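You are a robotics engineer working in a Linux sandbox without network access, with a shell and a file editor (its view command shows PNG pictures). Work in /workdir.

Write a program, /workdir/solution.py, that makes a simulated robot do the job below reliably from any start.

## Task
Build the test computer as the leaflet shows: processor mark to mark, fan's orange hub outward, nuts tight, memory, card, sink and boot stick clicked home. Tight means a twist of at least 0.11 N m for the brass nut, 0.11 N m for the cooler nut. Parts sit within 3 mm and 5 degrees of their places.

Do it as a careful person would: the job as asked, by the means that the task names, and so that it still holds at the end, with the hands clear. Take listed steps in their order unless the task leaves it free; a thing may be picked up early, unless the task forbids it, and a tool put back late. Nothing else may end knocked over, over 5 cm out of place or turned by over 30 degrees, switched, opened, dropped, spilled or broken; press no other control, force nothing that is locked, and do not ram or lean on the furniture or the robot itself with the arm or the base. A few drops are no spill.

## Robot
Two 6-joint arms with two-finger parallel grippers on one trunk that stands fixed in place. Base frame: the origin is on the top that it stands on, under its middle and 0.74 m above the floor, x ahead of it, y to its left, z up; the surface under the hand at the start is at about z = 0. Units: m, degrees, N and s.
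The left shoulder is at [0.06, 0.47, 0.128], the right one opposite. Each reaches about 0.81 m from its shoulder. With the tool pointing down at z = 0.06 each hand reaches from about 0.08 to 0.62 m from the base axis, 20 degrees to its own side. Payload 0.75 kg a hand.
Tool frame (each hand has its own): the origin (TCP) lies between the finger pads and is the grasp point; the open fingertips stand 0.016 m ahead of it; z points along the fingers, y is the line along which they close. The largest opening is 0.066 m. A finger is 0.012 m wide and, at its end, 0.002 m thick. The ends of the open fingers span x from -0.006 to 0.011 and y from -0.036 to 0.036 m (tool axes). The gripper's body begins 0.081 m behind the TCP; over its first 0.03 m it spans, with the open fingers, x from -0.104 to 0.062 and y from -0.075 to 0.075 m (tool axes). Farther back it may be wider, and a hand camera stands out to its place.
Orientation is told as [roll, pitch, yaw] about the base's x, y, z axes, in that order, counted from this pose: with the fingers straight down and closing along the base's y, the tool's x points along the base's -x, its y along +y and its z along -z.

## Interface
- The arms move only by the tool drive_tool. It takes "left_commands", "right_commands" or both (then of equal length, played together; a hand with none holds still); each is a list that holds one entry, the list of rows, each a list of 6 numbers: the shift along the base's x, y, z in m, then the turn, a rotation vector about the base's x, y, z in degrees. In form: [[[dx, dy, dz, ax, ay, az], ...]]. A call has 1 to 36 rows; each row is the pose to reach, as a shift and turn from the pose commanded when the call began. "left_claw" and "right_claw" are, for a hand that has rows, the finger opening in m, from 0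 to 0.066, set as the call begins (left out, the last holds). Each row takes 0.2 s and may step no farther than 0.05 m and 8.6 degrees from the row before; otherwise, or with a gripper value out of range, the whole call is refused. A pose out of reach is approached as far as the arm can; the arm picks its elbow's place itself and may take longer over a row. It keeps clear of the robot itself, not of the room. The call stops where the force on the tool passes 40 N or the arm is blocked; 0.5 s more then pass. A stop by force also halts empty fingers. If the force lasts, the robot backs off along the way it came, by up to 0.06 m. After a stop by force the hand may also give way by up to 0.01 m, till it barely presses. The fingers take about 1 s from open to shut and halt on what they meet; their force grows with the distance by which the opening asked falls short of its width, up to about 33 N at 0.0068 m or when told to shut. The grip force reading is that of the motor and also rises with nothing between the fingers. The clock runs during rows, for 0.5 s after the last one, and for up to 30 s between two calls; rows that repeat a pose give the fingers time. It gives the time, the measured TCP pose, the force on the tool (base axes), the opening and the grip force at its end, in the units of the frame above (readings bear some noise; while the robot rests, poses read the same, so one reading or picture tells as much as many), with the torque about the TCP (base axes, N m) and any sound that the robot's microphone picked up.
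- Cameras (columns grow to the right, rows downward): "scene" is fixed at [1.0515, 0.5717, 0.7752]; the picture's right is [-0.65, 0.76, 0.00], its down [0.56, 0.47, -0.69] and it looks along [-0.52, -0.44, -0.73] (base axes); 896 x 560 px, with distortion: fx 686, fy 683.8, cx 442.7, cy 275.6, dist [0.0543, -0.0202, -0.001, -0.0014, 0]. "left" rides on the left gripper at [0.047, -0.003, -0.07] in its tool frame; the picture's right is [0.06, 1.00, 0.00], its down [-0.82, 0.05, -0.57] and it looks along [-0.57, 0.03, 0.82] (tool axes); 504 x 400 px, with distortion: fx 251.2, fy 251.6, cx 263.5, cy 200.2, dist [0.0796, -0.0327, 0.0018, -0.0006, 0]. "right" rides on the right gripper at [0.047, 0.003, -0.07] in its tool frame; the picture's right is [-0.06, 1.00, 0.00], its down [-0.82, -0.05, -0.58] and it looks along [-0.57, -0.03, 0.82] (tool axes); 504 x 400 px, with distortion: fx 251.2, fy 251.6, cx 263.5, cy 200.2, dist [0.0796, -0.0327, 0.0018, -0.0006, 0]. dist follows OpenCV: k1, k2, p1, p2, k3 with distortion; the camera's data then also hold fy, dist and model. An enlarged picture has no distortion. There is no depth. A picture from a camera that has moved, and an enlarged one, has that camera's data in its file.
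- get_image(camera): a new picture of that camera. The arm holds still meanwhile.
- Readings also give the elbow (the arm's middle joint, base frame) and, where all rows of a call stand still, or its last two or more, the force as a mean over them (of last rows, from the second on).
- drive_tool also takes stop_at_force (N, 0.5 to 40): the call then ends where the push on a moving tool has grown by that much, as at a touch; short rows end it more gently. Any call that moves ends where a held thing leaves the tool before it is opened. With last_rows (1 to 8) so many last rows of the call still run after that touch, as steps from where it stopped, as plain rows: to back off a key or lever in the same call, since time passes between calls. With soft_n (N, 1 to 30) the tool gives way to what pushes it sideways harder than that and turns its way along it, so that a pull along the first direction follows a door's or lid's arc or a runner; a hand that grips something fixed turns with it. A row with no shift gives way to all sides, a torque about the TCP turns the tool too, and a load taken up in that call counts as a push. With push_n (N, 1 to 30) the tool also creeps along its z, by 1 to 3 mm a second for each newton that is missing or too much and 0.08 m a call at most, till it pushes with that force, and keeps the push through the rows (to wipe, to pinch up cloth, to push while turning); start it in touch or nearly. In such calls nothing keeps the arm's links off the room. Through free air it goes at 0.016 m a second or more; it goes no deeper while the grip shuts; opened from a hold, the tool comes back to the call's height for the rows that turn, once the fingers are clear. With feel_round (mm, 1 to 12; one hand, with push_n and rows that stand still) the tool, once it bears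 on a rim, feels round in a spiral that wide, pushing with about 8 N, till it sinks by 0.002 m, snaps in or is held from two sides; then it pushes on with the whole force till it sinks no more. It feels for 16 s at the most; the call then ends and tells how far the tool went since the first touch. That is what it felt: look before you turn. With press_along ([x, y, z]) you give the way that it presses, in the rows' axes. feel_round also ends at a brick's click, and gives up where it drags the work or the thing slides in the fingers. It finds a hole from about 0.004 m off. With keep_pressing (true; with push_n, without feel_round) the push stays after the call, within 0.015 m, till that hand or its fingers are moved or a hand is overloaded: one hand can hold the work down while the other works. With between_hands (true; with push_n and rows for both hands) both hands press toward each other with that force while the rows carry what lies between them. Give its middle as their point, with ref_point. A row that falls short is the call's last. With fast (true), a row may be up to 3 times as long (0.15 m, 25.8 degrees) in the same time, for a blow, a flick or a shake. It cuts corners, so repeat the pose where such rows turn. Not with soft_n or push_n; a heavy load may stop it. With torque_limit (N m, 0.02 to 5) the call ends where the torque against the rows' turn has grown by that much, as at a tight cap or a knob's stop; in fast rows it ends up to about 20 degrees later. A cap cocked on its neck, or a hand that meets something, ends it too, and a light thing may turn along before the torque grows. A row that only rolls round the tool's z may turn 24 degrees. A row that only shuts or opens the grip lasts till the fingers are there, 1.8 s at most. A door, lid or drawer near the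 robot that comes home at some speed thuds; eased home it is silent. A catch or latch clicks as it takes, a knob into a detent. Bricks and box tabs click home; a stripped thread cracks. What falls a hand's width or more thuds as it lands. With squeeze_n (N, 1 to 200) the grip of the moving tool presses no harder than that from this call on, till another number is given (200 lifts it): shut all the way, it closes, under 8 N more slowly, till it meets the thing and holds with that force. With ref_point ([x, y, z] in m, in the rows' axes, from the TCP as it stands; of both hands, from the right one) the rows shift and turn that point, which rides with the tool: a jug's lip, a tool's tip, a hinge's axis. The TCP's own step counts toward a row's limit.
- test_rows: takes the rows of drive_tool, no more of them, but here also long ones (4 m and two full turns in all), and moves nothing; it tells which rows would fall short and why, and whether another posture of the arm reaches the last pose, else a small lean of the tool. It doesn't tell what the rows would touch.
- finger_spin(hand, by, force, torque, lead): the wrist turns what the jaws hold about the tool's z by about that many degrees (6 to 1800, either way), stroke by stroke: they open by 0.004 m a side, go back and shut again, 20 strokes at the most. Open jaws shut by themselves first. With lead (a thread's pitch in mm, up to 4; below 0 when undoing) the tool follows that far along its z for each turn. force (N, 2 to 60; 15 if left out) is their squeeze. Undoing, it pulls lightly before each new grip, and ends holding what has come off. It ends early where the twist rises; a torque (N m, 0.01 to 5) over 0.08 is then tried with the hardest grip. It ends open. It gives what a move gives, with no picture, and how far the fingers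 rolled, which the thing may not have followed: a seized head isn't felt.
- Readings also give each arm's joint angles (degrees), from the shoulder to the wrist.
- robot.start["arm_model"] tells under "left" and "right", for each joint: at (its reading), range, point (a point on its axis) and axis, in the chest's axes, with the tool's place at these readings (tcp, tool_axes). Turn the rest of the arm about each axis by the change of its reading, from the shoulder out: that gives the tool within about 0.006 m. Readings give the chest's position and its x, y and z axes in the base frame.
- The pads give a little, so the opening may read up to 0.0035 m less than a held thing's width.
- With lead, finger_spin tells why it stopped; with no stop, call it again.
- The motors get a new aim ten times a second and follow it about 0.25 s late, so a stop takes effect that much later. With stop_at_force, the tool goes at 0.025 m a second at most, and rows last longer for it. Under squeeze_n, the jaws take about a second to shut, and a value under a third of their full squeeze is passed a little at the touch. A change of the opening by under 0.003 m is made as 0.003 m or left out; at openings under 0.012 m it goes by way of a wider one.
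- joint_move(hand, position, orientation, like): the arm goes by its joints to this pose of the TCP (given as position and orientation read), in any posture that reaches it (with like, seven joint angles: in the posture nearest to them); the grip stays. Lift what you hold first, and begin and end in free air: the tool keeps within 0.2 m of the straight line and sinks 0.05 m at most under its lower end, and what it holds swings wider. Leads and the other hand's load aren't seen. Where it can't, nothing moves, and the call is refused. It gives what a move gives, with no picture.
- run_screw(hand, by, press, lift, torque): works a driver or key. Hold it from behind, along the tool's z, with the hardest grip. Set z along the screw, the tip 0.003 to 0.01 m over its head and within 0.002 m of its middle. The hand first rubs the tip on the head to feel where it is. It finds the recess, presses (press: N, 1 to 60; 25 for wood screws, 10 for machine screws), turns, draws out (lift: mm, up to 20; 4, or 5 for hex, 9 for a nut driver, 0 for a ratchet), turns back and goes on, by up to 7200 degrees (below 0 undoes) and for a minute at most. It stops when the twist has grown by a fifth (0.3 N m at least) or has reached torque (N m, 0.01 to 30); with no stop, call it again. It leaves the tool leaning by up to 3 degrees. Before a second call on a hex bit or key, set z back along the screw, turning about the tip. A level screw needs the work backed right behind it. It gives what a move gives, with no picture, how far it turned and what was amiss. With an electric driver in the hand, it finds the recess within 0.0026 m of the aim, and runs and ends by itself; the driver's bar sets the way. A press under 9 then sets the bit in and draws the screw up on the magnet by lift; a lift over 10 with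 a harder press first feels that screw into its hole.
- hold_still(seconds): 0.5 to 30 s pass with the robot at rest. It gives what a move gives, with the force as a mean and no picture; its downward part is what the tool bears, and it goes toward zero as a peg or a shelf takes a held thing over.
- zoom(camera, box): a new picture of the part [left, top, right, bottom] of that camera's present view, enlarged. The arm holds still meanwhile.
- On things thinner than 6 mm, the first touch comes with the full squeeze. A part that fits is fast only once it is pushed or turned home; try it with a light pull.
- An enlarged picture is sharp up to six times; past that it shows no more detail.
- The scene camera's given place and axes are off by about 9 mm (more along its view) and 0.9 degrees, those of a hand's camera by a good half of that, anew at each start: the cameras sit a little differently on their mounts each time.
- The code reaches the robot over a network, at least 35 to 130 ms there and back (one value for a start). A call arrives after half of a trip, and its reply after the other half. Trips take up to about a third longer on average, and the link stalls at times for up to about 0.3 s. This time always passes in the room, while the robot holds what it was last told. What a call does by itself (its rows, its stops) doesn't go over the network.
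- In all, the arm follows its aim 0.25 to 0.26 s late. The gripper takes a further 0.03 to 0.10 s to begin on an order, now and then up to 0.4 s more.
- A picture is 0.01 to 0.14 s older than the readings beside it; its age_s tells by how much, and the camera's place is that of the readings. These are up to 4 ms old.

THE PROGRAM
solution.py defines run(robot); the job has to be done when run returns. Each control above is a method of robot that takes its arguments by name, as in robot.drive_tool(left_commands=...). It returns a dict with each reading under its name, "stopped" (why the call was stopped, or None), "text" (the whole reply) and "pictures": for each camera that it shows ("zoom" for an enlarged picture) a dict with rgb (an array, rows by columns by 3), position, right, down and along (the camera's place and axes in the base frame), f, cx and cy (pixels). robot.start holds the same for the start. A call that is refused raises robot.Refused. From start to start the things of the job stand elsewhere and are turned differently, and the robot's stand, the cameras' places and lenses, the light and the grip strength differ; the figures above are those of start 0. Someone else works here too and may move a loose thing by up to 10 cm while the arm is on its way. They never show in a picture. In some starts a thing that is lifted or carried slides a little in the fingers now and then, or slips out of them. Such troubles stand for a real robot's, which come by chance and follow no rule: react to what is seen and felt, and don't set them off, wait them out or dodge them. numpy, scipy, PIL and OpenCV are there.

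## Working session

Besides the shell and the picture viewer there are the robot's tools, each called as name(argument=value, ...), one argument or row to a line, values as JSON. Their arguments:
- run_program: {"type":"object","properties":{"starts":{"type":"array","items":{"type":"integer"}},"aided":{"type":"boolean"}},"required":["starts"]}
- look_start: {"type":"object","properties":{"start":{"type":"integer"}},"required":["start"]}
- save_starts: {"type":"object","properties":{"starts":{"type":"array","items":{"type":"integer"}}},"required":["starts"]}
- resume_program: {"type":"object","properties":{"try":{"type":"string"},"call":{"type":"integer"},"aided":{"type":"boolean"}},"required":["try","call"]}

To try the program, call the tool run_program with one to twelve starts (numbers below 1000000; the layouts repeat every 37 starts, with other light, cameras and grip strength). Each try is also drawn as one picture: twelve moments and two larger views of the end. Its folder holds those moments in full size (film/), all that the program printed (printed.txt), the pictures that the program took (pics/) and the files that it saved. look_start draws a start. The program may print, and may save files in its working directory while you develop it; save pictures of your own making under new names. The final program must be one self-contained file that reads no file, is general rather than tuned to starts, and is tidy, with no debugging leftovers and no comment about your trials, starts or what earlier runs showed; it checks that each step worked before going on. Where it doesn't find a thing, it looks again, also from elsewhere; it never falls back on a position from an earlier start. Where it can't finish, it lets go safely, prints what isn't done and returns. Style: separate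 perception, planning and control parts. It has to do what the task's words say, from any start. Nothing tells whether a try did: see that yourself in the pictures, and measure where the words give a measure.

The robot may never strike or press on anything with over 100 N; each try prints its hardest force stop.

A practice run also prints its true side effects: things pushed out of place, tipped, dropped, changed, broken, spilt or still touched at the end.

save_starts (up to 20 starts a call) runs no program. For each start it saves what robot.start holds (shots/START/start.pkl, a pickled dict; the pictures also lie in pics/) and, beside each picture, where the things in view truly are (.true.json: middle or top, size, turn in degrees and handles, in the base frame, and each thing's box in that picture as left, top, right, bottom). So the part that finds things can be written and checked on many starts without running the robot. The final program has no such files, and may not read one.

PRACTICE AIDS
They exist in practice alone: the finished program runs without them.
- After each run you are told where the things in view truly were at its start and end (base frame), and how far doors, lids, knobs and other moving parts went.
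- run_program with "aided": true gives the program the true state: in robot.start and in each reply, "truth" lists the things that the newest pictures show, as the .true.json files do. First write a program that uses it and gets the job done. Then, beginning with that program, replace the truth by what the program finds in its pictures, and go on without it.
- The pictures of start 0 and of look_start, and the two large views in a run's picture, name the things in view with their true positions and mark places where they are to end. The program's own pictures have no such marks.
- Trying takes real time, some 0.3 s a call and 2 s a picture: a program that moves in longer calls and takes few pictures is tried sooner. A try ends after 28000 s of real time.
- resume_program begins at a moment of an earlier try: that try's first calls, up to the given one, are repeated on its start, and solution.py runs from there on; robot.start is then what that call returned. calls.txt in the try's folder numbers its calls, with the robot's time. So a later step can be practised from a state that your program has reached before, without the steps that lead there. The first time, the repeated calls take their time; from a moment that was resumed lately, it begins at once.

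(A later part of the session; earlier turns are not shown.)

run_program(
  starts=[38,51,40,41,42,43,44,45,46,47,48,49],
)

```text
start 38: the program ran to its end; ended at 800 s after 352 calls; force stops 0; side effects: none; picture: runs/015_start38/film.png
truly, at the start (base frame, m): test frame middle [0.45, -0.06, 0.074], turned 90.0 degrees; main board middle [0.517, -0.38, 0.035], turned 90.0 degrees; coin cell middle [0.597, 0.352, 0.014], turned 90.0 degrees; test processor middle [0.533, 0.175, 0.014], turned 90.0 degrees; contact frame middle [0.457, 0.18, 0.015], turned 90.0 degrees; tower cooler middle [0.36, 0.315, 0.058], turned 90.0 degrees; cooler fan middle [0.192, 0.219, 0.04], turned -104.0 degrees; slim drive middle [0.46, 0.24, 0.054], turned 90.0 degrees; slim drive middle [0.46, 0.28, 0.054], turned 90.0 degrees; brass nut middle [0.598, 0.232, 0.011], turned -9.0 degrees; brass nut middle [0.595, 0.199, 0.011], turned 90.0 degrees; chipset sink middle [0.593, 0.311, 0.013], turned -4.0 degrees; cooler nut middle [0.595, 0.273, 0.011], turned 90.0 degrees; cooler nut middle [0.493, 0.394, 0.007], turned -4.0 degrees; memory stick middle [0.495, 0.321, 0.024], turned 90.0 degrees; memory stick middle [0.495, 0.359, 0.024], turned 90.0 degrees
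truly, at the end (base frame, m): test frame middle [0.42, -0.046, 0.074], turned 90.0 degrees; main board middle [0.42, -0.087, 0.041], turned 90.0 degrees; coin cell middle [0.597, 0.352, 0.014], turned 90.0 degrees; test processor middle [0.533, 0.175, 0.014], turned 90.0 degrees; contact frame middle [0.457, 0.18, 0.015], turned 90.0 degrees; tower cooler middle [0.36, 0.315, 0.058], turned 90.0 degrees; cooler fan middle [0.192, 0.219, 0.04], turned -104.0 degrees; slim drive middle [0.46, 0.24, 0.054], turned 90.0 degrees; slim drive middle [0.46, 0.28, 0.054], turned 90.0 degrees; brass nut middle [0.598, 0.232, 0.011], turned -9.0 degrees; brass nut middle [0.353, 0.043, 0.149], turned -162.0 degrees; chipset sink middle [0.593, 0.311, 0.013], turned -4.0 degrees; cooler nut middle [0.595, 0.273, 0.011], turned 90.0 degrees; cooler nut middle [0.493, 0.394, 0.007], turned -4.0 degrees; memory stick middle [0.495, 0.321, 0.024], turned 90.0 degrees; memory stick middle [0.495, 0.359, 0.024], turned 90.0 degrees
done [0, 13] of [0, 13, 14]

start 51: the program ran to its end; ended at 806 s after 275 calls; force stops 6, the hardest at 61 N; side effects: none; picture: runs/015_start51/film.png
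truly, at the start (base frame, m): test frame middle [0.45, -0.06, 0.074], turned 90.0 degrees; main board middle [0.517, -0.38, 0.035], turned 90.0 degrees; coin cell middle [0.597, 0.352, 0.014], turned 90.0 degrees; test processor middle [0.533, 0.175, 0.014], turned 90.0 degrees; contact frame middle [0.457, 0.18, 0.015], turned 90.0 degrees; tower cooler middle [0.36, 0.315, 0.058], turned 90.0 degrees; cooler fan middle [0.36, 0.175, 0.044], turned 90.0 degrees; slim drive middle [0.46, 0.24, 0.054], turned 90.0 degrees; slim drive middle [0.46, 0.28, 0.054], turned 90.0 degrees; brass nut middle [0.595, 0.162, 0.011], turned 90.0 degrees; brass nut middle [0.595, 0.199, 0.011], turned 90.0 degrees; chipset sink middle [0.54, 0.24, 0.013], turned 90.0 degrees; cooler nut middle [0.483, 0.384, 0.012], turned 90.0 degrees; cooler nut middle [0.587, 0.252, 0.011], turned 120.0 degrees; memory stick middle [0.495, 0.321, 0.024], turned 90.0 degrees; memory stick middle [0.495, 0.359, 0.024], turned 90.0 degrees
truly, at the end (base frame, m): test frame middle [0.412, -0.04, 0.074], turned 90.0 degrees; main board middle [0.412, -0.083, 0.041], turned 90.0 degrees; coin cell middle [0.597, 0.352, 0.014], turned 90.0 degrees; test processor middle [0.533, 0.175, 0.014], turned 90.0 degrees; contact frame middle [0.457, 0.18, 0.015], turned 90.0 degrees; tower cooler middle [0.36, 0.315, 0.058], turned 90.0 degrees; cooler fan middle [0.36, 0.175, 0.044], turned 90.0 degrees; slim drive middle [0.46, 0.24, 0.054], turned 90.0 degrees; slim drive middle [0.46, 0.28, 0.054], turned 90.0 degrees; brass nut middle [0.595, 0.162, 0.011], turned 90.0 degrees; brass nut middle [0.595, 0.199, 0.011], turned 90.0 degrees; chipset sink middle [0.54, 0.24, 0.013], turned 90.0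 degrees; cooler nut middle [0.483, 0.384, 0.012], turned 90.0 degrees; cooler nut middle [0.587, 0.252, 0.011], turned 120.0 degrees; memory stick middle [0.495, 0.321, 0.024], turned 90.0 degrees; memory stick middle [0.495, 0.359, 0.024], turned 90.0 degrees
done [0] of [0, 13, 15]

start 40: the program ran to its end; ended at 805 s after 417 calls; force stops 0; side effects: none; picture: runs/015_start40/film.png
truly, at the start (base frame, m): test frame middle [0.45, -0.06, 0.074], turned 90.0 degrees; main board middle [0.517, -0.38, 0.035], turned 90.0 degrees; coin cell middle [0.597, 0.352, 0.014], turned 90.0 degrees; test processor middle [0.533, 0.175, 0.014], turned 90.0 degrees; contact frame middle [0.457, 0.18, 0.015], turned 90.0 degrees; tower cooler middle [0.35, 0.274, 0.058], turned -106.0 degrees; cooler fan middle [0.36, 0.175, 0.044], turned 90.0 degrees; slim drive middle [0.46, 0.24, 0.054], turned 90.0 degrees; slim drive middle [0.46, 0.28, 0.054], turned 90.0 degrees; brass nut middle [0.595, 0.162, 0.011], turned 90.0 degrees; brass nut middle [0.604, 0.394, 0.007], turned 137.0 degrees; chipset sink middle [0.54, 0.24, 0.013], turned 90.0 degrees; cooler nut middle [0.595, 0.273, 0.011], turned 90.0 degrees; cooler nut middle [0.341, 0.373, 0.011], turned -49.0 degrees; memory stick middle [0.495, 0.321, 0.024], turned 90.0 degrees; memory stick middle [0.495, 0.359, 0.024], turned 90.0 degrees
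truly, at the end (base frame, m): test frame middle [0.416, -0.044, 0.074], turned 90.0 degrees; main board middle [0.417, -0.085, 0.041], turned 90.0 degrees; coin cell middle [0.597, 0.352, 0.014], turned 91.0 degrees; test processor middle [0.533, 0.175, 0.014], turned 90.0 degrees; contact frame middle [0.457, 0.18, 0.015], turned 90.0 degrees; tower cooler middle [0.35, 0.274, 0.058], turned -106.0 degrees; cooler fan middle [0.36, 0.175, 0.044], turned 90.0 degrees; slim drive middle [0.46, 0.24, 0.054], turned 90.0 degrees; slim drive middle [0.46, 0.28, 0.054], turned 90.0 degrees; brass nut middle [0.595, 0.162, 0.011], turned 90.0 degrees; brass nut middle [0.604, 0.394, 0.007], turned 137.0 degrees; chipset sink middle [0.54, 0.24, 0.013], turned 90.0 degrees; cooler nut middle [0.595, 0.273, 0.011], turned 90.0 degrees; cooler nut middle [0.341, 0.373, 0.011], turned -49.0 degrees; memory stick middle [0.495, 0.321, 0.024], turned 90.0 degrees; memory stick middle [0.495, 0.359, 0.024], turned 90.0 degrees
done [0] of [0, 3, 1]

start 41: the program ran to its end; ended at 305 s after 203 calls; force stops 0; side effects: none; picture: runs/015_start41/film.png
truly, at the start (base frame, m): test frame middle [0.45, -0.06, 0.074], turned 90.0 degrees; main board middle [0.517, -0.38, 0.035], turned 90.0 degrees; coin cell middle [0.597, 0.352, 0.014], turned 90.0 degrees; test processor middle [0.533, 0.175, 0.014], turned 90.0 degrees; contact frame middle [0.457, 0.18, 0.015], turned 90.0 degrees; tower cooler middle [0.36, 0.315, 0.058], turned 90.0 degrees; cooler fan middle [0.36, 0.175, 0.044], turned 90.0 degrees; slim drive middle [0.46, 0.24, 0.054], turned 90.0 degrees; slim drive middle [0.46, 0.28, 0.054], turned 90.0 degrees; brass nut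 middle [0.595, 0.162, 0.011], turned 90.0 degrees; brass nut middle [0.595, 0.199, 0.011], turned 90.0 degrees; chipset sink middle [0.54, 0.24, 0.013], turned 90.0 degrees; cooler nut middle [0.597, 0.244, 0.011], turned -149.0 degrees; cooler nut middle [0.595, 0.31, 0.011], turned 90.0 degrees; memory stick middle [0.495, 0.321, 0.024], turned 90.0 degrees; memory stick middle [0.495, 0.359, 0.024], turned 90.0 degrees
truly, at the end (base frame, m): test frame middle [0.422, -0.044, 0.074], turned 90.0 degrees; main board middle [0.422, -0.086, 0.041], turned 90.0 degrees; coin cell middle [0.597, 0.352, 0.014], turned 90.0 degrees; test processor middle [0.533, 0.175, 0.014], turned 90.0 degrees; contact frame middle [0.457, 0.18, 0.015], turned 90.0 degrees; tower cooler middle [0.442, -0.086, 0.086], turned 90.0 degrees; cooler fan middle [0.442, -0.119, 0.1], turned 89.0 degrees; slim drive middle [0.46, 0.24, 0.054], turned 90.0 degrees; slim drive middle [0.46, 0.28, 0.054], turned 90.0 degrees; brass nut middle [0.595, 0.162, 0.011], turned 90.0 degrees; brass nut middle [0.595, 0.199, 0.011], turned 90.0 degrees; chipset sink middle [0.54, 0.24, 0.013], turned 90.0 degrees; cooler nut middle [0.597, 0.244, 0.011], turned -149.0 degrees; cooler nut middle [0.595, 0.31, 0.011], turned 90.0 degrees; memory stick middle [0.495, 0.321, 0.024], turned 90.0 degrees; memory stick middle [0.495, 0.359, 0.024], turned 90.0 degrees
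done [0, 7, 10] of [0, 7, 10]

start 42: the program ran to its end; ended at 808 s after 309 calls; force stops 0; side effects: none; picture: runs/015_start42/film.png
truly, at the start (base frame, m): test frame middle [0.45, -0.06, 0.074], turned 90.0 degrees; main board middle [0.517, -0.38, 0.035], turned 90.0 degrees; coin cell middle [0.597, 0.352, 0.014], turned 90.0 degrees; test processor middle [0.533, 0.175, 0.014], turned 90.0 degrees; contact frame middle [0.457, 0.18, 0.015], turned 90.0 degrees; tower cooler middle [0.36, 0.315, 0.058], turned 90.0 degrees; cooler fan middle [0.207, 0.217, 0.04], turned -56.0 degrees; slim drive middle [0.46, 0.24, 0.054], turned 90.0 degrees; slim drive middle [0.46, 0.28, 0.054], turned 90.0 degrees; brass nut middle [0.595, 0.162, 0.011], turned 90.0 degrees; brass nut middle [0.595, 0.199, 0.011], turned 90.0 degrees; chipset sink middle [0.54, 0.24, 0.013], turned 90.0 degrees; cooler nut middle [0.595, 0.273, 0.011], turned 90.0 degrees; cooler nut middle [0.595, 0.31, 0.011], turned 90.0 degrees; memory stick middle [0.495, 0.321, 0.024], turned 90.0 degrees; memory stick middle [0.495, 0.359, 0.024], turned 90.0 degrees
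truly, at the end (base frame, m): test frame middle [0.422, -0.044, 0.074], turned 90.0 degrees; main board middle [0.422, -0.086, 0.041], turned 90.0 degrees; coin cell middle [0.597, 0.352, 0.014], turned 90.0 degrees; test processor middle [0.533, 0.175, 0.014], turned 90.0 degrees; contact frame middle [0.457, 0.18, 0.015], turned 90.0 degrees; tower cooler middle [0.442, -0.086, 0.086], turned 90.0 degrees; cooler fan middle [0.239, 0.232, 0.013], turned 112.0 degrees; slim drive middle [0.46, 0.24, 0.054], turned 90.0 degrees; slim drive middle [0.46, 0.28, 0.054], turned 90.0 degrees; brass nut middle [0.595, 0.162, 0.011], turned 90.0 degrees; brass nut middle [0.595, 0.199, 0.011], turned 90.0 degrees; chipset sink middle [0.54, 0.24, 0.013], turned 90.0 degrees; cooler nut middle [0.595, 0.273, 0.011], turned 90.0 degrees; cooler nut middle [0.595, 0.31, 0.011], turned 90.0 degrees; memory stick middle [0.495, 0.321, 0.024], turned 90.0 degrees; memory stick middle [0.495, 0.359, 0.024], turned 90.0 degrees
done [0, 7] of [0, 7, 10]

start 43: the program ran to its end; ended at 188 s after 131 calls; force stops 0; side effects: none; picture: runs/015_start43/film.png
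truly, at the start (base frame, m): test frame middle [0.497, -0.02, 0.074], turned 91.0 degrees; main board middle [0.567, -0.339, 0.035], turned 91.0 degrees; coin cell middle [0.639, 0.394, 0.014], turned 91.0 degrees; test processor middle [0.577, 0.216, 0.014], turned 91.0 degrees; contact frame middle [0.501, 0.22, 0.015], turned 91.0 degrees; tower cooler middle [0.402, 0.354, 0.058], turned 91.0 degrees; cooler fan middle [0.404, 0.214, 0.044], turned 91.0 degrees; slim drive middle [0.503, 0.28, 0.054], turned 91.0 degrees; slim drive middle [0.503, 0.32, 0.054], turned 91.0 degrees; brass nut middle [0.678, 0.334, 0.007], turned -174.0 degrees; brass nut middle [0.639, 0.241, 0.011], turned 91.0 degrees; chipset sink middle [0.583, 0.281, 0.013], turned 91.0 degrees; cooler nut middle [0.638, 0.315, 0.011], turned 91.0 degrees; cooler nut middle [0.638, 0.352, 0.011], turned 91.0 degrees; memory stick middle [0.538, 0.361, 0.024], turned 91.0 degrees; memory stick middle [0.537, 0.399, 0.024], turned 91.0 degrees
truly, at the end (base frame, m): test frame middle [0.464, -0.004, 0.074], turned 91.0 degrees; main board middle [0.567, -0.339, 0.035], turned 91.0 degrees; coin cell middle [0.639, 0.394, 0.014], turned 91.0 degrees; test processor middle [0.577, 0.216, 0.014], turned 91.0 degrees; contact frame middle [0.501, 0.22, 0.015], turned 91.0 degrees; tower cooler middle [0.402, 0.354, 0.058], turned 91.0 degrees; cooler fan middle [0.404, 0.214, 0.044], turned 91.0 degrees; slim drive middle [0.517, 0.112, 0.066], turned 91.0 degrees; slim drive middle [0.517, 0.142, 0.066], turned 91.0 degrees; brass nut middle [0.678, 0.334, 0.007], turned -174.0 degrees; brass nut middle [0.639, 0.241, 0.011], turned 91.0 degrees; chipset sink middle [0.583, 0.281,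 0.013], turned 91.0 degrees; cooler nut middle [0.638, 0.315, 0.011], turned 91.0 degrees; cooler nut middle [0.638, 0.352, 0.011], turned 91.0 degrees; memory stick middle [0.538, 0.361, 0.024], turned 91.0 degrees; memory stick middle [0.537, 0.399, 0.024], turned 91.0 degrees
done [16, 17] of [16, 17]

start 44: the program ran to its end; ended at 339 s after 246 calls; force stops 0; side effects: none; picture: runs/015_start44/film.png
truly, at the start (base frame, m): test frame middle [0.5, -0.01, 0.074], turned 90.0 degrees; main board middle [0.567, -0.33, 0.035], turned 90.0 degrees; coin cell middle [0.647, 0.402, 0.014], turned 90.0 degrees; test processor middle [0.583, 0.225, 0.014], turned 90.0 degrees; contact frame middle [0.507, 0.23, 0.015], turned 90.0 degrees; tower cooler middle [0.41, 0.365, 0.058], turned 90.0 degrees; cooler fan middle [0.41, 0.225, 0.044], turned 90.0 degrees; slim drive middle [0.51, 0.29, 0.054], turned 90.0 degrees; slim drive middle [0.51, 0.33, 0.054], turned 90.0 degrees; brass nut middle [0.645, 0.212, 0.011], turned 90.0 degrees; brass nut middle [0.685, 0.315, 0.007], turned -140.0 degrees; chipset sink middle [0.59, 0.29, 0.013], turned 90.0 degrees; cooler nut middle [0.632, 0.293, 0.011], turned -9.0 degrees; cooler nut middle [0.634, 0.34, 0.011], turned -105.0 degrees; memory stick middle [0.545, 0.371, 0.024], turned 90.0 degrees; memory stick middle [0.545, 0.409, 0.024], turned 90.0 degrees
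truly, at the end (base frame, m): test frame middle [0.476, 0.005, 0.074], turned 90.0 degrees; main board middle [0.476, -0.037, 0.041], turned 90.0 degrees; coin cell middle [0.647, 0.402, 0.014], turned 90.0 degrees; test processor middle [0.583, 0.225, 0.014], turned 90.0 degrees; contact frame middle [0.507, 0.23, 0.015], turned 90.0 degrees; tower cooler middle [0.41, 0.365, 0.058], turned 90.0 degrees; cooler fan middle [0.41, 0.225, 0.044], turned 90.0 degrees; slim drive middle [0.51, 0.29, 0.054], turned 90.0 degrees; slim drive middle [0.51, 0.33, 0.054], turned 90.0 degrees; brass nut middle [0.645, 0.212, 0.011], turned 90.0 degrees; brass nut middle [0.685, 0.315, 0.007], turned -140.0 degrees; chipset sink middle [0.59, 0.29, 0.013], turned 90.0 degrees; cooler nut middle [0.632, 0.293, 0.011], turned -9.0 degrees; cooler nut middle [0.634, 0.34, 0.011], turned -105.0 degrees; memory stick middle [0.497, -0.123, 0.048], turned 90.0 degrees; memory stick middle [0.497, -0.141, 0.048], turned 90.0 degrees
done [0, 11, 12] of [0, 11, 12]

start 45: the program ran to its end; ended at 358 s after 209 calls; force stops 0; side effects: none; picture: runs/015_start45/film.png
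truly, at the start (base frame, m): test frame middle [0.45, 0.04, 0.074], turned 90.0 degrees; main board middle [0.517, -0.28, 0.035], turned 90.0 degrees; coin cell middle [0.597, 0.452, 0.014], turned 90.0 degrees; test processor middle [0.533, 0.275, 0.014], turned 90.0 degrees; contact frame middle [0.457, 0.28, 0.015], turned 90.0 degrees; tower cooler middle [0.36, 0.415, 0.058], turned 90.0 degrees; cooler fan middle [0.196, 0.311, 0.04], turned -43.0 degrees; slim drive middle [0.46, 0.34, 0.054], turned 90.0 degrees; slim drive middle [0.46, 0.38, 0.054], turned 90.0 degrees; brass nut middle [0.524, 0.547, 0.007], turned 76.0 degrees; brass nut middle [0.595, 0.299, 0.011], turned 90.0 degrees; chipset sink middle [0.378, 0.323, 0.013], turned -168.0 degrees; cooler nut middle [0.635, 0.459, 0.007], turned -64.0 degrees; cooler nut middle [0.595, 0.41, 0.011], turned 90.0 degrees; memory stick middle [0.495, 0.421, 0.024], turned 90.0 degrees; memory stick middle [0.495, 0.459, 0.024], turned 90.0 degrees
truly, at the end (base frame, m): test frame middle [0.42, 0.023, 0.074], turned 93.0 degrees; main board middle [0.422, -0.02, 0.041], turned 93.0 degrees; coin cell middle [0.597, 0.452, 0.014], turned 90.0 degrees; test processor middle [0.533, 0.275, 0.014], turned 90.0 degrees; contact frame middle [0.457, 0.28, 0.015], turned 90.0 degrees; tower cooler middle [0.36, 0.415, 0.058], turned 90.0 degrees; cooler fan middle [0.196, 0.311, 0.04], turned -43.0 degrees; slim drive middle [0.46, 0.34, 0.054], turned 90.0 degrees; slim drive middle [0.46, 0.38, 0.054], turned 90.0 degrees; brass nut middle [0.524, 0.547, 0.007], turned 76.0 degrees; brass nut middle [0.595, 0.299, 0.011], turned 90.0 degrees; chipset sink middle [0.499, 0.029, 0.036], turned 92.0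 degrees; cooler nut middle [0.635, 0.459, 0.007], turned -64.0 degrees; cooler nut middle [0.595, 0.41, 0.011], turned 90.0 degrees; memory stick middle [0.495, 0.421, 0.024], turned 90.0 degrees; memory stick middle [0.495, 0.459, 0.024], turned 90.0 degrees
done [0, 15, 4] of [0, 15, 4]

start 46: the program ran to its end; ended at 800 s after 314 calls; force stops 0; side effects: none; picture: runs/015_start46/film.png
truly, at the start (base frame, m): test frame middle [0.451, -0.051, 0.074], turned 89.0 degrees; main board middle [0.514, -0.372, 0.035], turned 89.0 degrees; coin cell middle [0.603, 0.359, 0.014], turned 89.0 degrees; test processor middle [0.536, 0.183, 0.014], turned 89.0 degrees; contact frame middle [0.46, 0.188, 0.015], turned 89.0 degrees; tower cooler middle [0.365, 0.324, 0.058], turned 89.0 degrees; cooler fan middle [0.363, 0.185, 0.044], turned 89.0 degrees; slim drive middle [0.464, 0.248, 0.054], turned 89.0 degrees; slim drive middle [0.465, 0.288, 0.054], turned 89.0 degrees; brass nut middle [0.633, 0.132, 0.007], turned -7.0 degrees; brass nut middle [0.599, 0.206, 0.011], turned 89.0 degrees; chipset sink middle [0.544, 0.248, 0.013], turned 89.0 degrees; cooler nut middle [0.6, 0.28, 0.011], turned 89.0 degrees; cooler nut middle [0.6, 0.317, 0.011], turned 89.0 degrees; memory stick middle [0.5, 0.329, 0.024], turned 89.0 degrees; memory stick middle [0.5, 0.367, 0.024], turned 89.0 degrees
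truly, at the end (base frame, m): test frame middle [0.416, -0.034, 0.074], turned 90.0 degrees; main board middle [0.416, -0.076, 0.041], turned 89.0 degrees; coin cell middle [0.603, 0.359, 0.014], turned 89.0 degrees; test processor middle [0.536, 0.183, 0.014], turned 89.0 degrees; contact frame middle [0.46, 0.188, 0.015], turned 89.0 degrees; tower cooler middle [0.365, 0.324, 0.058], turned 89.0 degrees; cooler fan middle [0.363, 0.185, 0.044], turned 89.0 degrees; slim drive middle [0.464, 0.248, 0.054], turned 89.0 degrees; slim drive middle [0.465, 0.288, 0.054], turned 89.0 degrees; brass nut middle [0.633, 0.132, 0.007], turned -7.0 degrees; brass nut middle [0.599, 0.206, 0.011], turned 89.0 degrees; chipset sink middle [0.544, 0.248, 0.013], turned 89.0 degrees; cooler nut middle [0.6, 0.28, 0.011], turned 89.0 degrees; cooler nut middle [0.6, 0.317, 0.011], turned 89.0 degrees; memory stick middle [0.5, 0.329, 0.024], turned 89.0 degrees; memory stick middle [0.5, 0.367, 0.024], turned 89.0 degrees
done [0] of [0, 5, 6]

start 47: the program ran to its end; ended at 818 s after 144 calls; force stops 0; side effects: none; picture: runs/015_start47/film.png
truly, at the start (base frame, m): test frame middle [0.4, -0.06, 0.074], turned 90.0 degrees; main board middle [0.467, -0.38, 0.035], turned 90.0 degrees; coin cell middle [0.547, 0.352, 0.014], turned 90.0 degrees; test processor middle [0.483, 0.175, 0.014], turned 90.0 degrees; contact frame middle [0.407, 0.18, 0.015], turned 90.0 degrees; tower cooler middle [0.31, 0.315, 0.058], turned 90.0 degrees; cooler fan middle [0.31, 0.175, 0.044], turned 90.0 degrees; slim drive middle [0.41, 0.24, 0.054], turned 90.0 degrees; slim drive middle [0.41, 0.28, 0.054], turned 90.0 degrees; brass nut middle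 [0.545, 0.162, 0.011], turned 90.0 degrees; brass nut middle [0.545, 0.199, 0.011], turned 90.0 degrees; chipset sink middle [0.49, 0.24, 0.013], turned 90.0 degrees; cooler nut middle [0.53, 0.277, 0.011], turned 94.0 degrees; cooler nut middle [0.545, 0.31, 0.011], turned 90.0 degrees; memory stick middle [0.445, 0.321, 0.024], turned 90.0 degrees; memory stick middle [0.445, 0.359, 0.024], turned 90.0 degrees
truly, at the end (base frame, m): test frame middle [0.4, -0.06, 0.074], turned 90.0 degrees; main board middle [0.4, -0.102, 0.041], turned 90.0 degrees; coin cell middle [0.547, 0.352, 0.014], turned 90.0 degrees; test processor middle [0.483, 0.175, 0.014], turned 90.0 degrees; contact frame middle [0.407, 0.18, 0.015], turned 90.0 degrees; tower cooler middle [0.31, 0.309, 0.059], turned 90.0 degrees; cooler fan middle [0.31, 0.175, 0.044], turned 90.0 degrees; slim drive middle [0.41, 0.24, 0.054], turned 90.0 degrees; slim drive middle [0.41, 0.28, 0.054], turned 90.0 degrees; brass nut middle [0.545, 0.162, 0.011], turned 90.0 degrees; brass nut middle [0.545, 0.199, 0.011], turned 90.0 degrees; chipset sink middle [0.49, 0.24, 0.013], turned 90.0 degrees; cooler nut middle [0.53, 0.277, 0.011], turned 94.0 degrees; cooler nut middle [0.545, 0.31, 0.011], turned 90.0 degrees; memory stick middle [0.445, 0.321, 0.024], turned 90.0 degrees; memory stick middle [0.445, 0.359, 0.024], turned 90.0 degrees
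done [0] of [0, 7, 8]

start 48: the program ran to its end; ended at 276 s after 157 calls; force stops 0; side effects: none; picture: runs/015_start48/film.png
truly, at the start (base frame, m): test frame middle [0.446, -0.049, 0.074], turned 90.0 degrees; main board middle [0.513, -0.369, 0.035], turned 90.0 degrees; coin cell middle [0.593, 0.363, 0.014], turned 90.0 degrees; test processor middle [0.529, 0.186, 0.014], turned 90.0 degrees; contact frame middle [0.453, 0.191, 0.015], turned 90.0 degrees; tower cooler middle [0.356, 0.326, 0.058], turned 90.0 degrees; cooler fan middle [0.356, 0.186, 0.044], turned 90.0 degrees; slim drive middle [0.456, 0.251, 0.054], turned 90.0 degrees; slim drive middle [0.456, 0.291, 0.054], turned 90.0 degrees; brass nut middle [0.591, 0.173, 0.011], turned 90.0 degrees; brass nut middle [0.631, 0.351, 0.007], turned 162.0 degrees; chipset sink middle [0.536, 0.251, 0.013], turned 90.0 degrees; cooler nut middle [0.604, 0.286, 0.011], turned 81.0 degrees; cooler nut middle [0.564, 0.302, 0.011], turned -60.0 degrees; memory stick middle [0.491, 0.332, 0.024], turned 90.0 degrees; memory stick middle [0.491, 0.37, 0.024], turned 90.0 degrees
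truly, at the end (base frame, m): test frame middle [0.41, -0.031, 0.074], turned 90.0 degrees; main board middle [0.41, -0.074, 0.041], turned 90.0 degrees; coin cell middle [0.593, 0.363, 0.014], turned 90.0 degrees; test processor middle [0.529, 0.186, 0.014], turned 90.0 degrees; contact frame middle [0.453, 0.191, 0.015], turned 90.0 degrees; tower cooler middle [0.356, 0.326, 0.058], turned 90.0 degrees; cooler fan middle [0.356, 0.186, 0.044], turned 90.0 degrees; slim drive middle [0.456, 0.251, 0.054], turned 90.0 degrees; slim drive middle [0.456, 0.291, 0.054], turned 90.0 degrees; brass nut middle [0.591, 0.173, 0.011], turned 90.0 degrees; brass nut middle [0.631, 0.351, 0.007], turned 162.0 degrees; chipset sink middle [0.536, 0.251, 0.013], turned 90.0 degrees; cooler nut middle [0.604, 0.286, 0.011], turned 81.0 degrees; cooler nut middle [0.564, 0.302, 0.011], turned -60.0 degrees; memory stick middle [0.491, 0.332, 0.024], turned 90.0 degrees; memory stick middle [0.491, 0.37, 0.024], turned 90.0 degrees
done [0, 13] of [0, 13]

start 49: the program ran to its end; ended at 800 s after 672 calls; force stops 0; side effects: pc memory0 is still touched; picture: runs/015_start49/film.png
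truly, at the start (base frame, m): test frame middle [0.5, 0.04, 0.074], turned 90.0 degrees; main board middle [0.567, -0.28, 0.035], turned 90.0 degrees; coin cell middle [0.647, 0.452, 0.014], turned 90.0 degrees; test processor middle [0.583, 0.275, 0.014], turned 90.0 degrees; contact frame middle [0.507, 0.28, 0.015], turned 90.0 degrees; tower cooler middle [0.41, 0.415, 0.058], turned 90.0 degrees; cooler fan middle [0.41, 0.275, 0.044], turned 90.0 degrees; slim drive middle [0.51, 0.34, 0.054], turned 90.0 degrees; slim drive middle [0.51, 0.38, 0.054], turned 90.0 degrees; brass nut middle [0.645, 0.262, 0.011], turned 90.0 degrees; brass nut middle [0.645, 0.299, 0.011], turned 90.0 degrees; chipset sink middle [0.59, 0.34, 0.013], turned 90.0 degrees; cooler nut middle [0.632, 0.51, 0.007], turned -66.0 degrees; cooler nut middle [0.645, 0.41, 0.011], turned 90.0 degrees; memory stick middle [0.545, 0.421, 0.024], turned 90.0 degrees; memory stick middle [0.545, 0.459, 0.024], turned 90.0 degrees
truly, at the end (base frame, m): test frame middle [0.471, 0.021, 0.074], turned 93.0 degrees; main board middle [0.473, -0.02, 0.041], turned 93.0 degrees; coin cell middle [0.556, -0.02, 0.037], turned -87.0 degrees; test processor middle [0.494, -0.019, 0.031], turned 93.0 degrees; contact frame middle [0.493, -0.019, 0.029], turned 93.0 degrees; tower cooler middle [0.41, 0.415, 0.058], turned 90.0 degrees; cooler fan middle [0.41, 0.275, 0.044], turned 90.0 degrees; slim drive middle [0.51, 0.34, 0.054], turned 90.0 degrees; slim drive middle [0.51, 0.38, 0.054], turned 90.0 degrees; brass nut middle [0.645, 0.262, 0.011], turned 90.0 degrees; brass nut middle [0.645, 0.299, 0.011], turned 90.0 degrees; chipset sink middle [0.55, 0.029, 0.036], turned -87.0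 degrees; cooler nut middle [0.632, 0.51, 0.007], turned -66.0 degrees; cooler nut middle [0.645, 0.41, 0.011], turned 90.0 degrees; memory stick middle [0.499, -0.105, 0.049], turned 93.0 degrees; memory stick middle [0.545, 0.459, 0.024], turned 90.0 degrees
done [0, 3, 4, 5, 6] of [0, 3, 4, 5, 6, 11, 15, 16]
```

```bash
cd /workdir; cp -r src bak/src_015; for n in 38 51 40 41 42 43 44 45 46 47 48 49; do echo "$n: $(tail -1 runs/015_start$n/log.txt)"; done; ./lg 015_start38 | head -70
```

```text
38: [352 800] RSS 532 cpu 532.96
51: [275 806] RSS 449 cpu 601.22
40: [417 805] RSS 334 cpu 353.15
41: [203 305] RSS 321 cpu 70.26
42: [309 808] RSS 401 cpu 681.45
43: [131 188] RSS 301 cpu 50.12
44: [246 339] RSS 317 cpu 74.67
45: [209 358] RSS 358 cpu 152.88
46: [314 800] RSS 291 cpu 371.56
47: [144 818] RSS 346 cpu 824.55
48: [157 276] RSS 341 cpu 99.47
49: [670 800] RSS 289 cpu 192.46
[89 132] frame [-29.8 14.9 -0. 0. 0. 0.3]
[89 132] ===== 0 main board
[89 132] ROUTE main board [('r', 2, 15), ('r', 2, 15)] False
[97 148] at grasp 1.19 False [-0.28 -0.73 -0.93] [-4.29 -2.22 6. ]
[98 149] grip main board 44.1 44.5 33.2
[100 151] taken [ 0.7 1.2 -8. ] 44.1 [-0.7 -0.1 0.4 0.5 0.3 0.3]
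[103 154] sight [0 1 1 1] [ 0.2 1.6 20.2 -0.8 0.1 -0.1]
[108 158] sight [0 1 1 1] [-0.2 0.4 13.9 0.4 -0.2 0.1]
[111 161] enter 0 1.1
[112 162] lower 4.0 2 [0. 0.] 0.0 [ 0.6 0.7 4.4 0.1 -0.2 0.1] [ 0.79 1.1 -0. ]
[113 163] lower 2.0 2 [0. 0.] 0.0 [ 0.9 0.6 3.6 -0. -0.2 0.1] [-1.1 0.3 2.9]
[114 164] lower -0.5 4 [0. 0.] 0.0 [ 0.9 0.7 3.6 -0.1 -0.2 0.1] [-6.26 -7.63 6. ]
[115 165] lower -0.5 6 [0. 0.] 0.0 [ 1. 0.6 3.6 0.3 -0.6 0.1] [3.87 4.92 7.3 ]
[115 165] STUCK [ 1. 0.6 3.6 0.3 -0.6 0.1]
[118 166] sight [0 1 1 1] [ 0.2 0.1 10.6 -0.2 5.5 0.1]
[121 170] enter 0 0.5
[122 171] lower 4.0 2 [0. 0.] 0.0 [ 0.6 0.7 4.5 0.2 -0.1 -0.3] [-2.89 -2.32 0.5 ]
[123 171] lower 2.0 2 [0. 0.] 0.0 [ 0.6 0.8 4.4 0.1 -0.1 -0.3] [-3.28 -3.42 1.6 ]
[124 172] lower 2.0 3 [0. 0.] 0.0 [ 0.8 1. 4.3 0.1 -0.2 -0.2] [-1.69 -2.91 2.2 ]
[125 173] lower 2.0 5 [0. 0.] 0.0 [ 0.7 1. 4.3 0.1 -0.1 -0.2] [0.79 2.01 7.7 ]
[126 174] lower -0.5 4 [0. 0.] 0.0 [ 0. 0.7 -0.1 -0.2 0.4 -0.1] [-3.88 -3.62 3.6 ]
[131 177] REVIEW main board [T, T] True 0.0 -0.13 [ 0.1 0.9 -0.9 -0.2 0.2 -0. ]
[131 177] ===== 13 video card
video card: no room for the hand
[131 177] TROUBLE Trouble('no room for the hand')
[141 204] locate video card 2 1 0.35 -0.87 1 [ 228.1 -487.3 114.1 179.7 0.1 -0.4]
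[151 233] locate video card 3 1 0.22 -0.75 1 [ 222.8 -483.3 109.6 177. -0.8 7.1]
[165 305] locate video card 13 4 0.47 0.46 2 [-226.2 -350.9 28.2 -1.1 80.6 0.8]
[165 305] SWING right 4.39 [-226.2 -350.9 28.2 -1.1 80.6 0.8] [-224.1 -451.2 88.4 72.9 63.2 63.2] [ 0.16 -0. -0.99] [ 0.15 0.64 -0.76]
[172 344] at grasp 1.52 False [-1.03 -0.84 -0.75] [-0.09 -1.6 2.4 ]
[176 355] swung [-0.36 -0.32 -0.66] [ 4.82 -2.57 1.1 ] 0.0
[184 363] locate video card 4 2 0.35 0.21 1 [-226.5 -349.4 28.1 -5.2 80.4 1.1]
video card: the video card doesn't stand
[184 363] TROUBLE Missing("the video card doesn't stand")
[193 418] locate video card 17 6 0.46 0.31 1 [-115. -332.1 46.4 137. 1.1 -116.2]
[201 472] locate video card 19 4 0.55 0.33 2 [-115. -332.8 46.4 136.6 1.1 -115.9]
[201 472] SWING right 3.98 [-115. -332.8 46.4 136.6 1.1 -115.9] [-117.3 -214. 87.1 73.9 -61.5 -61.5] [ 0.12 0.61 -0.78] [ 0.13 -0.03 -0.99]
[208 511] at grasp 0.32 False [-0.11 0.03 0.31] [ 0.8 0.2 -3.9]
[212 524] swung [-0.66 0.36 0.22] [ 3.69 1.32 -0.6 ] 1.8
[220 534] locate video card 5 0 0.6 0.16 3 [-124.6 -188.3 97.9 84.9 -60.4 -46.5]
video card: the video card doesn't stand
[220 534] TROUBLE Missing("the video card doesn't stand")
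[229 586] locate video card 7 0 0.59 0.26 3 [-126.7 -190.5 94.4 83.2 -60.9 -45.9]
[229 586] ROUTE video card [('r', 7, 9), ('r', 3, 68), ('l', 3, 68), ('l', 4, 23)] True
[235 619] at grasp 0.61 False [-0.57 0.22 0.22] [ 2.29 1.31 -0.1 ]
[236 620] grip video card 30.3 30.8 33.0
[238 622] taken [-0.8 -0.21 -6.4 ] 30.3 [-0.5 0.9 1.7 -0.1 0.2 -0.4]
[247 637] meet 0.97 [ 0.1 0.6 -1.3] [ 0.6 -0.4 -0.6]
[249 639] meet 0.88 [-5.15 9.57 -3.2 ] [ 0.6 -0.4 -0.6]
[250 640] grip video card 30.3 30.8 32.7
[254 644] passed [ 0.2 0.2 0. -0. 0. 0.1]
[259 657] sight [1 1 1 1] [-3.7 0. 19.7 0.3 -0. -0.3]
[263 660] sight [1 1 1 1] [-0.1 -1. 11.9 0. -0.2 -0.1]
[266 663] enter 0 0.61
[267 664] lower 3.2 2 [0. 0.] 0.0 [ 0.9 -1.4 7.1 -0.1 0.1 0.3] [ 0.6 -0.1 4.1]
[268 664] lower 5.56 3 [1.2 0.01] 1.0 [ 0.4 -1.4 6.6 -0.1 0.1 0. ] [ 1.74 -6.89 2.1 ]
[269 665] lower 5.14 3 [1.2 0.01] 2.5 [ 0.6 -0.4 5.4 0.1 0. -0.2] [ 1.73 -6.29 3.5 ]
[270 666] lower 3.87 3 [-1.2 -0.01] 1.0 [ 0.5 -1.1 5.3 -0.1 0.2 0.2] [ 3.62 -3.58 0.6 ]
[271 667] lower 3.8 3 [-1.2 -0.01] 2.5 [ 0.3 -0.9 5.3 -0.3 0.1 0.3] [ 9.96 -10.84 0.61]
[272 668] lower 3.85 3 [-0.01 1.2 ] 1.0 [ 0.1 -0.9 5.6 -0.3 0.1 0.2] [ 7.27 -11.96 0.81]
[273 669] lower 4.08 3 [-0.01 1.2 ] 2.5 [ 0. 0.2 5.6 -0.1 0.1 0.2] [-5.44 7.07 -0.31]
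[274 669] lower 4.06 3 [ 0.01 -1.2 ] 1.0 [ 0. -1.5 5.3 -0.4 0.1 0.3] [-7.56 11.16 -0.51]
[275 670] lower 3.8 3 [0.84 0.86] 1.0 [-0.2 -1.2 5.3 -0.4 0.3 0. ] [-5.13 4.77 0.19]
[276 671] lower 3.75 3 [0.84 0.86] 2.5 [ 0. -0.9 5.2 -0.4 0.3 -0.1] [ 1.63 -6.19 4. ]
[277 672] lower 3.71 3 [-0.84 -0.86] 1.0 [-0.2 -1.1 5.2 -0.3 0.3 0.2] [-5.46 10.97 0.19]
[278 673] lower 3.72 3 [-0.86 0.84] 1.0 [-0.1 -1. 5.2 -0.3 0.3 0.2] [ 6.45 -9.36 -0.49]
[279 674] lower 3.72 3 [-0.86 0.84] 2.5 [-0.3 0.1 5.7 -0.4 0.3 0.3] [ 9.47 -12.15 1.21]
[280 674] lower 4.15 3 [ 0.86 -0.84] 1.0 [ 0.7 -1.7 5.4 -0.5 0.3 0.2] [-8.16 11.05 -2.11]
[283 675] sight [1 1 1 1] [-0.7 1. 7.3 1.6 1. 0.2]
[284 678] enter 1 0.47
```

```bash
cd /workdir; ./lg 015_start38 | sed -n '71,140p' | cut -c1-130 | grep -v '^.\{8,12\}lower' | head -40; grep -c . runs/015_start38/log.txt; head -60 runs/015_start38/log.txt | cut -c1-140 | grep -v '#'
```

```text
[289 682] push 8 [-0. -0.1 -0.1 0. -0. -0.1] [0.19 1.2 8.9 ]
[290 682] push 12 [ 0.1 -0.1 -0.2 -0.1 0. -0.1] [-5.15 7.17 6.39]
[291 683] push 16 [ 0.1 -0.2 -0.3 -0.1 -0. -0.3] [-0.42 1.4 13.5 ]
[292 684] push 20 [ 0.1 -0.2 -0.3 0. -0. -0.3] [-4.24 5.08 14.69]
[293 685] push 24 [ 0. -0.2 -0.3 0.1 -0. -0.4] [-4.34 4.48 17.19]
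[294 686] push 28 [ 0.1 -0.2 -0.4 0.3 0. -0.5] [-5.65 6.77 18.29]
[295 686] push 32 [ 0. 0.2 -0.8 0.4 0. -0.5] [-4.65 5.38 21.89]
[296 687] TEXT heard: snap
[296 687] push 36 [ 0.1 -0.2 -1.7 0.7 -0.1 -0.5] [-7.37 8.76 21.69]
[299 691] ===== 14 brass nut on the post
[299 691] ROUTE brass nut [('l', 2, 22), ('l', 2, 23)] False
[305 705] at grasp 0.51 False [-0.38 0.1 -0.31] [ 6.12 -3.87 -0.59]
[306 706] grip brass nut 14.7 15.7 33.5
[308 707] taken [-1. -0.01 -4.6 ] 14.7 [ 0.8 0.1 -1.2 -0.4 0. 0.5]
[312 718] sight [1 1 1 0] [-0.1 0.4 20.2 -0.3 0.4 -0.7]
[316 720] sight [1 1 1 0] [-0.1 0.4 10.6 0.4 0.4 -2.7]
[319 724] enter 0 0.96
[335 736] REVIEW brass nut [T, T] True 4.2 5.0 [ 0.7 1.1 5. 0.7 -0.2 0. ]
[335 736] STROKE left 180.0 0.1
[342 745] at grasp 1.85 False [-0.26 0.41 -1.71] [ 3.32 -4.48 2.4 ]
[352 800] TIME UP
time up
[352 800] RSS 532 cpu 532.96
398
[16 19] guess fan [-86. 237.   4.] 0.59 84 -1.43 -1.43
[16 19] guess chipset sink [133. 371.   4.] 0.55 100 1.84 1.84
[16 19] guess chipset sink [144. 370.   4.] 0.55 114 2.4 2.4
[16 19] guess chipset sink [148. 364.   4.] 0.49 48 0.22 0.22
[16 19] guess chipset sink [134. 370.  18.] 0.45 122 2.06 2.06
[16 19] guess chipset sink [150. 376.   4.] 0.45 63 1.72 1.72
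[17 19] guess brass nut [148. 291.   4.] 0.67 18 2.38 2.38
[17 19] guess brass nut [145. 258.   4.] 0.7 18 2.37 2.37
[17 19] guess brass nut [ 79. 296.   4.] 0.79 22 2.32 2.32
[17 19] guess brass nut [144. 294.   4.] 0.54 19 1.38 1.38
[18 19] guess brass nut [148. 291.   4.] 0.67 18 2.38 2.38
[18 19] guess brass nut [145. 258.   4.] 0.7 18 2.3 2.3
[18 19] guess brass nut [144. 293.   4.] 0.54 19 1.3 1.3
[19 19] guess brass nut [149. 291.   4.] 0.67 18 2.38 2.38
[19 19] guess brass nut [144. 293.   4.] 0.53 19 1.3 1.3
[20 19] guess cooler nut [145. 333.   4.] 0.69 22 0.84 0.84
[20 19] guess cooler nut [ 19. 133.  47.] 0.54 14 1.21 1.21
[20 19] guess cooler nut [ 25. 128.  47.] 0.46 14 1.01 1.01
[20 19] guess cooler nut [ 76. 133.  44.] 0.56 14 0.8 0.8
[20 19] guess cooler nut [ 17. 144.  47.] 0.64 15 0.77 0.77
[20 19] guess cooler nut [ 77. 154.  48.] 0.54 15 0.67 0.67
[21 19] guess cooler nut [ 19. 132.  47.] 0.54 14 1.21 1.21
[21 19] guess cooler nut [ 76. 133.  44.] 0.56 14 0.8 0.8
[21 19] guess cooler nut [ 17. 144.  47.] 0.65 15 0.77 0.77
[21 19] guess cooler nut [ 77. 157.  47.] 0.55 15 0.87 0.87
[21 19] guess cooler nut [ 73. 140.  47.] 0.59 14 0.7 0.7
[29 46] guess video card [ 222. -490.  113.] 0.8 40 0.58 0.58
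[30 46] guess cooler nut [  83. -173.   -0.] 0.52 14 0.43 0.43
[34 63] guess fan [-255.  279.    0.] 0.62 225 0.97 0.97
```

```bash
cd /workdir; ./lg 015_start51 | cut -c1-150 | grep -v '^.\{8,12\}lower' | head -60
```

```text
[100 154] frame [-37.5 19.9 -0.1 0. 0. 0.3]
[100 154] ===== 0 main board
[100 154] ROUTE main board [('r', 2, 15), ('r', 2, 15)] False
[108 171] at grasp 0.72 False [-0.22 0.62 0.21] [ 0.3 -0.3 -0.2]
[109 172] grip main board 44.2 44.5 32.4
[111 174] taken [ 1.19 0.61 -7.8 ] 44.2 [ 0.7 -0. 0.1 0.1 0.2 -0.2]
[114 178] sight [0 1 1 1] [-1.8 3.2 21.3 -0.2 0.2 -0.1]
[118 181] sight [0 1 1 1] [-1.4 -0.9 12.5 -0.2 0.1 -0. ]
[121 184] enter 0 0.66
[133 193] REVIEW main board [T, T] True 0.0 -0.06 [-0.2 1. -0.4 -0.1 0.1 -0.2]
[133 193] ===== 13 video card
video card: no room for the hand
[133 193] TROUBLE Trouble('no room for the hand')
[151 269] locate video card 2 0 0.25 -0.41 0 [ 248.6 -474.4 109.5 -177.8 2.6 17.9]
[162 326] locate video card 22 0 0.65 0.9 2 [-151.9 -396.4 30.2 -126.4 1. 127. ]
[162 326] SWING right 3.62 [-151.9 -396.4 30.2 -126.4 1. 127. ] [-150. -286.6 80.5 68.7 -70.2 -70.2] [ 0.01 0.71 -0.71] [-0.01 -0.17 -0.98]
[169 366] at grasp 0.42 False [ 0.15 -0.26 -0.12] [ 0.1 -0.4 2.4]
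[173 380] swung [-1.28 -0.91 0.16] [ 0.6 -0.2 1.2] 2.0
[181 390] locate video card 14 0 0.7 0.2 3 [-150.3 -271.9 78.8 68.1 -70.2 -69.7]
video card: the video card doesn't stand
[181 390] TROUBLE Missing("the video card doesn't stand")
[190 457] locate video card 15 3 0.7 0.34 3 [-150.6 -272.3 79.1 68.7 -69.9 -69.9]
[190 457] ROUTE video card [('r', 18, 105), ('r', 3, 15)] False
video card: no free way for the right arm
[190 457] TROUBLE Trouble('no free way for the right arm')
[198 526] STOPPED stopped in row 31 (right hand): the force on the tool passed its limit at 47 N (the readings are from after the stop); the commanded
[198 526] TEXT stops so far: 1, the hardest at 47 N | stopped in row 31 (right hand): the force on the tool passed its limit at 47 N (the readings are
[199 527] TEXT stops so far: 1, the hardest at 47 N
[200 528] STOPPED stopped in row 4 (right hand): the force on the tool passed its limit at 56 N (the readings are from after the stop); the commanded 
[200 528] TEXT stops so far: 2, the hardest at 56 N | stopped in row 4 (right hand): the force on the tool passed its limit at 56 N (the readings are 
[201 529] TEXT stops so far: 2, the hardest at 56 N
[202 530] STOPPED stopped in row 4 (right hand): the force on the tool passed its limit at 60 N (the readings are from after the stop); the commanded 
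[202 530] TEXT stops so far: 3, the hardest at 60 N | stopped in row 4 (right hand): the force on the tool passed its limit at 60 N (the readings are 
[203 531] TEXT stops so far: 3, the hardest at 60 N
video card: the right arm is blocked
[203 531] TROUBLE Trouble('the right arm is blocked')
[205 539] TEXT stops so far: 3, the hardest at 60 N
[209 565] TEXT stops so far: 3, the hardest at 60 N
[211 572] STOPPED stopped in row 31 (right hand): the force on the tool passed its limit at 61 N (the readings are from after the stop); the commanded
[211 572] TEXT stops so far: 4, the hardest at 61 N | stopped in row 31 (right hand): the force on the tool passed its limit at 61 N (the readings are
[212 573] TEXT stops so far: 4, the hardest at 61 N
[213 575] STOPPED stopped in row 4 (right hand): the force on the tool passed its limit at 55 N (the readings are from after the stop); the commanded 
[213 575] TEXT stops so far: 5, the hardest at 61 N | stopped in row 4 (right hand): the force on the tool passed its limit at 55 N (the readings are 
[214 575] TEXT stops so far: 5, the hardest at 61 N
[215 577] STOPPED stopped in row 4 (right hand): the force on the tool passed its limit at 46 N (the readings are from after the stop); the commanded 
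[215 577] TEXT stops so far: 6, the hardest at 61 N | stopped in row 4 (right hand): the force on the tool passed its limit at 46 N (the readings are 
[216 578] TEXT stops so far: 6, the hardest at 61 N
video card: the right arm is blocked
[216 578] TROUBLE Trouble('the right arm is blocked')
[218 585] TEXT stops so far: 6, the hardest at 61 N
[222 612] TEXT stops so far: 6, the hardest at 61 N
[224 619] TEXT stops so far: 6, the hardest at 61 N
[225 619] locate video card 11 1 0.75 0.34 3 [-150.6 -272. 79.9 68.8 -69.9 -69.9]
[225 619] ROUTE video card [('r', 3, 8), ('r', 3, 8), ('r', 14, 90), ('r', 4, 0)] False
[226 657] TEXT stops so far: 6, the hardest at 61 N
[227 658] TEXT stops so far: 6, the hardest at 61 N
[229 660] TEXT stops so far: 6, the hardest at 61 N
[230 661] TEXT stops so far: 6, the hardest at 61 N
[231 662] TEXT stops so far: 6, the hardest at 61 N
[232 662] TEXT stops so far: 6, the hardest at 61 N
```

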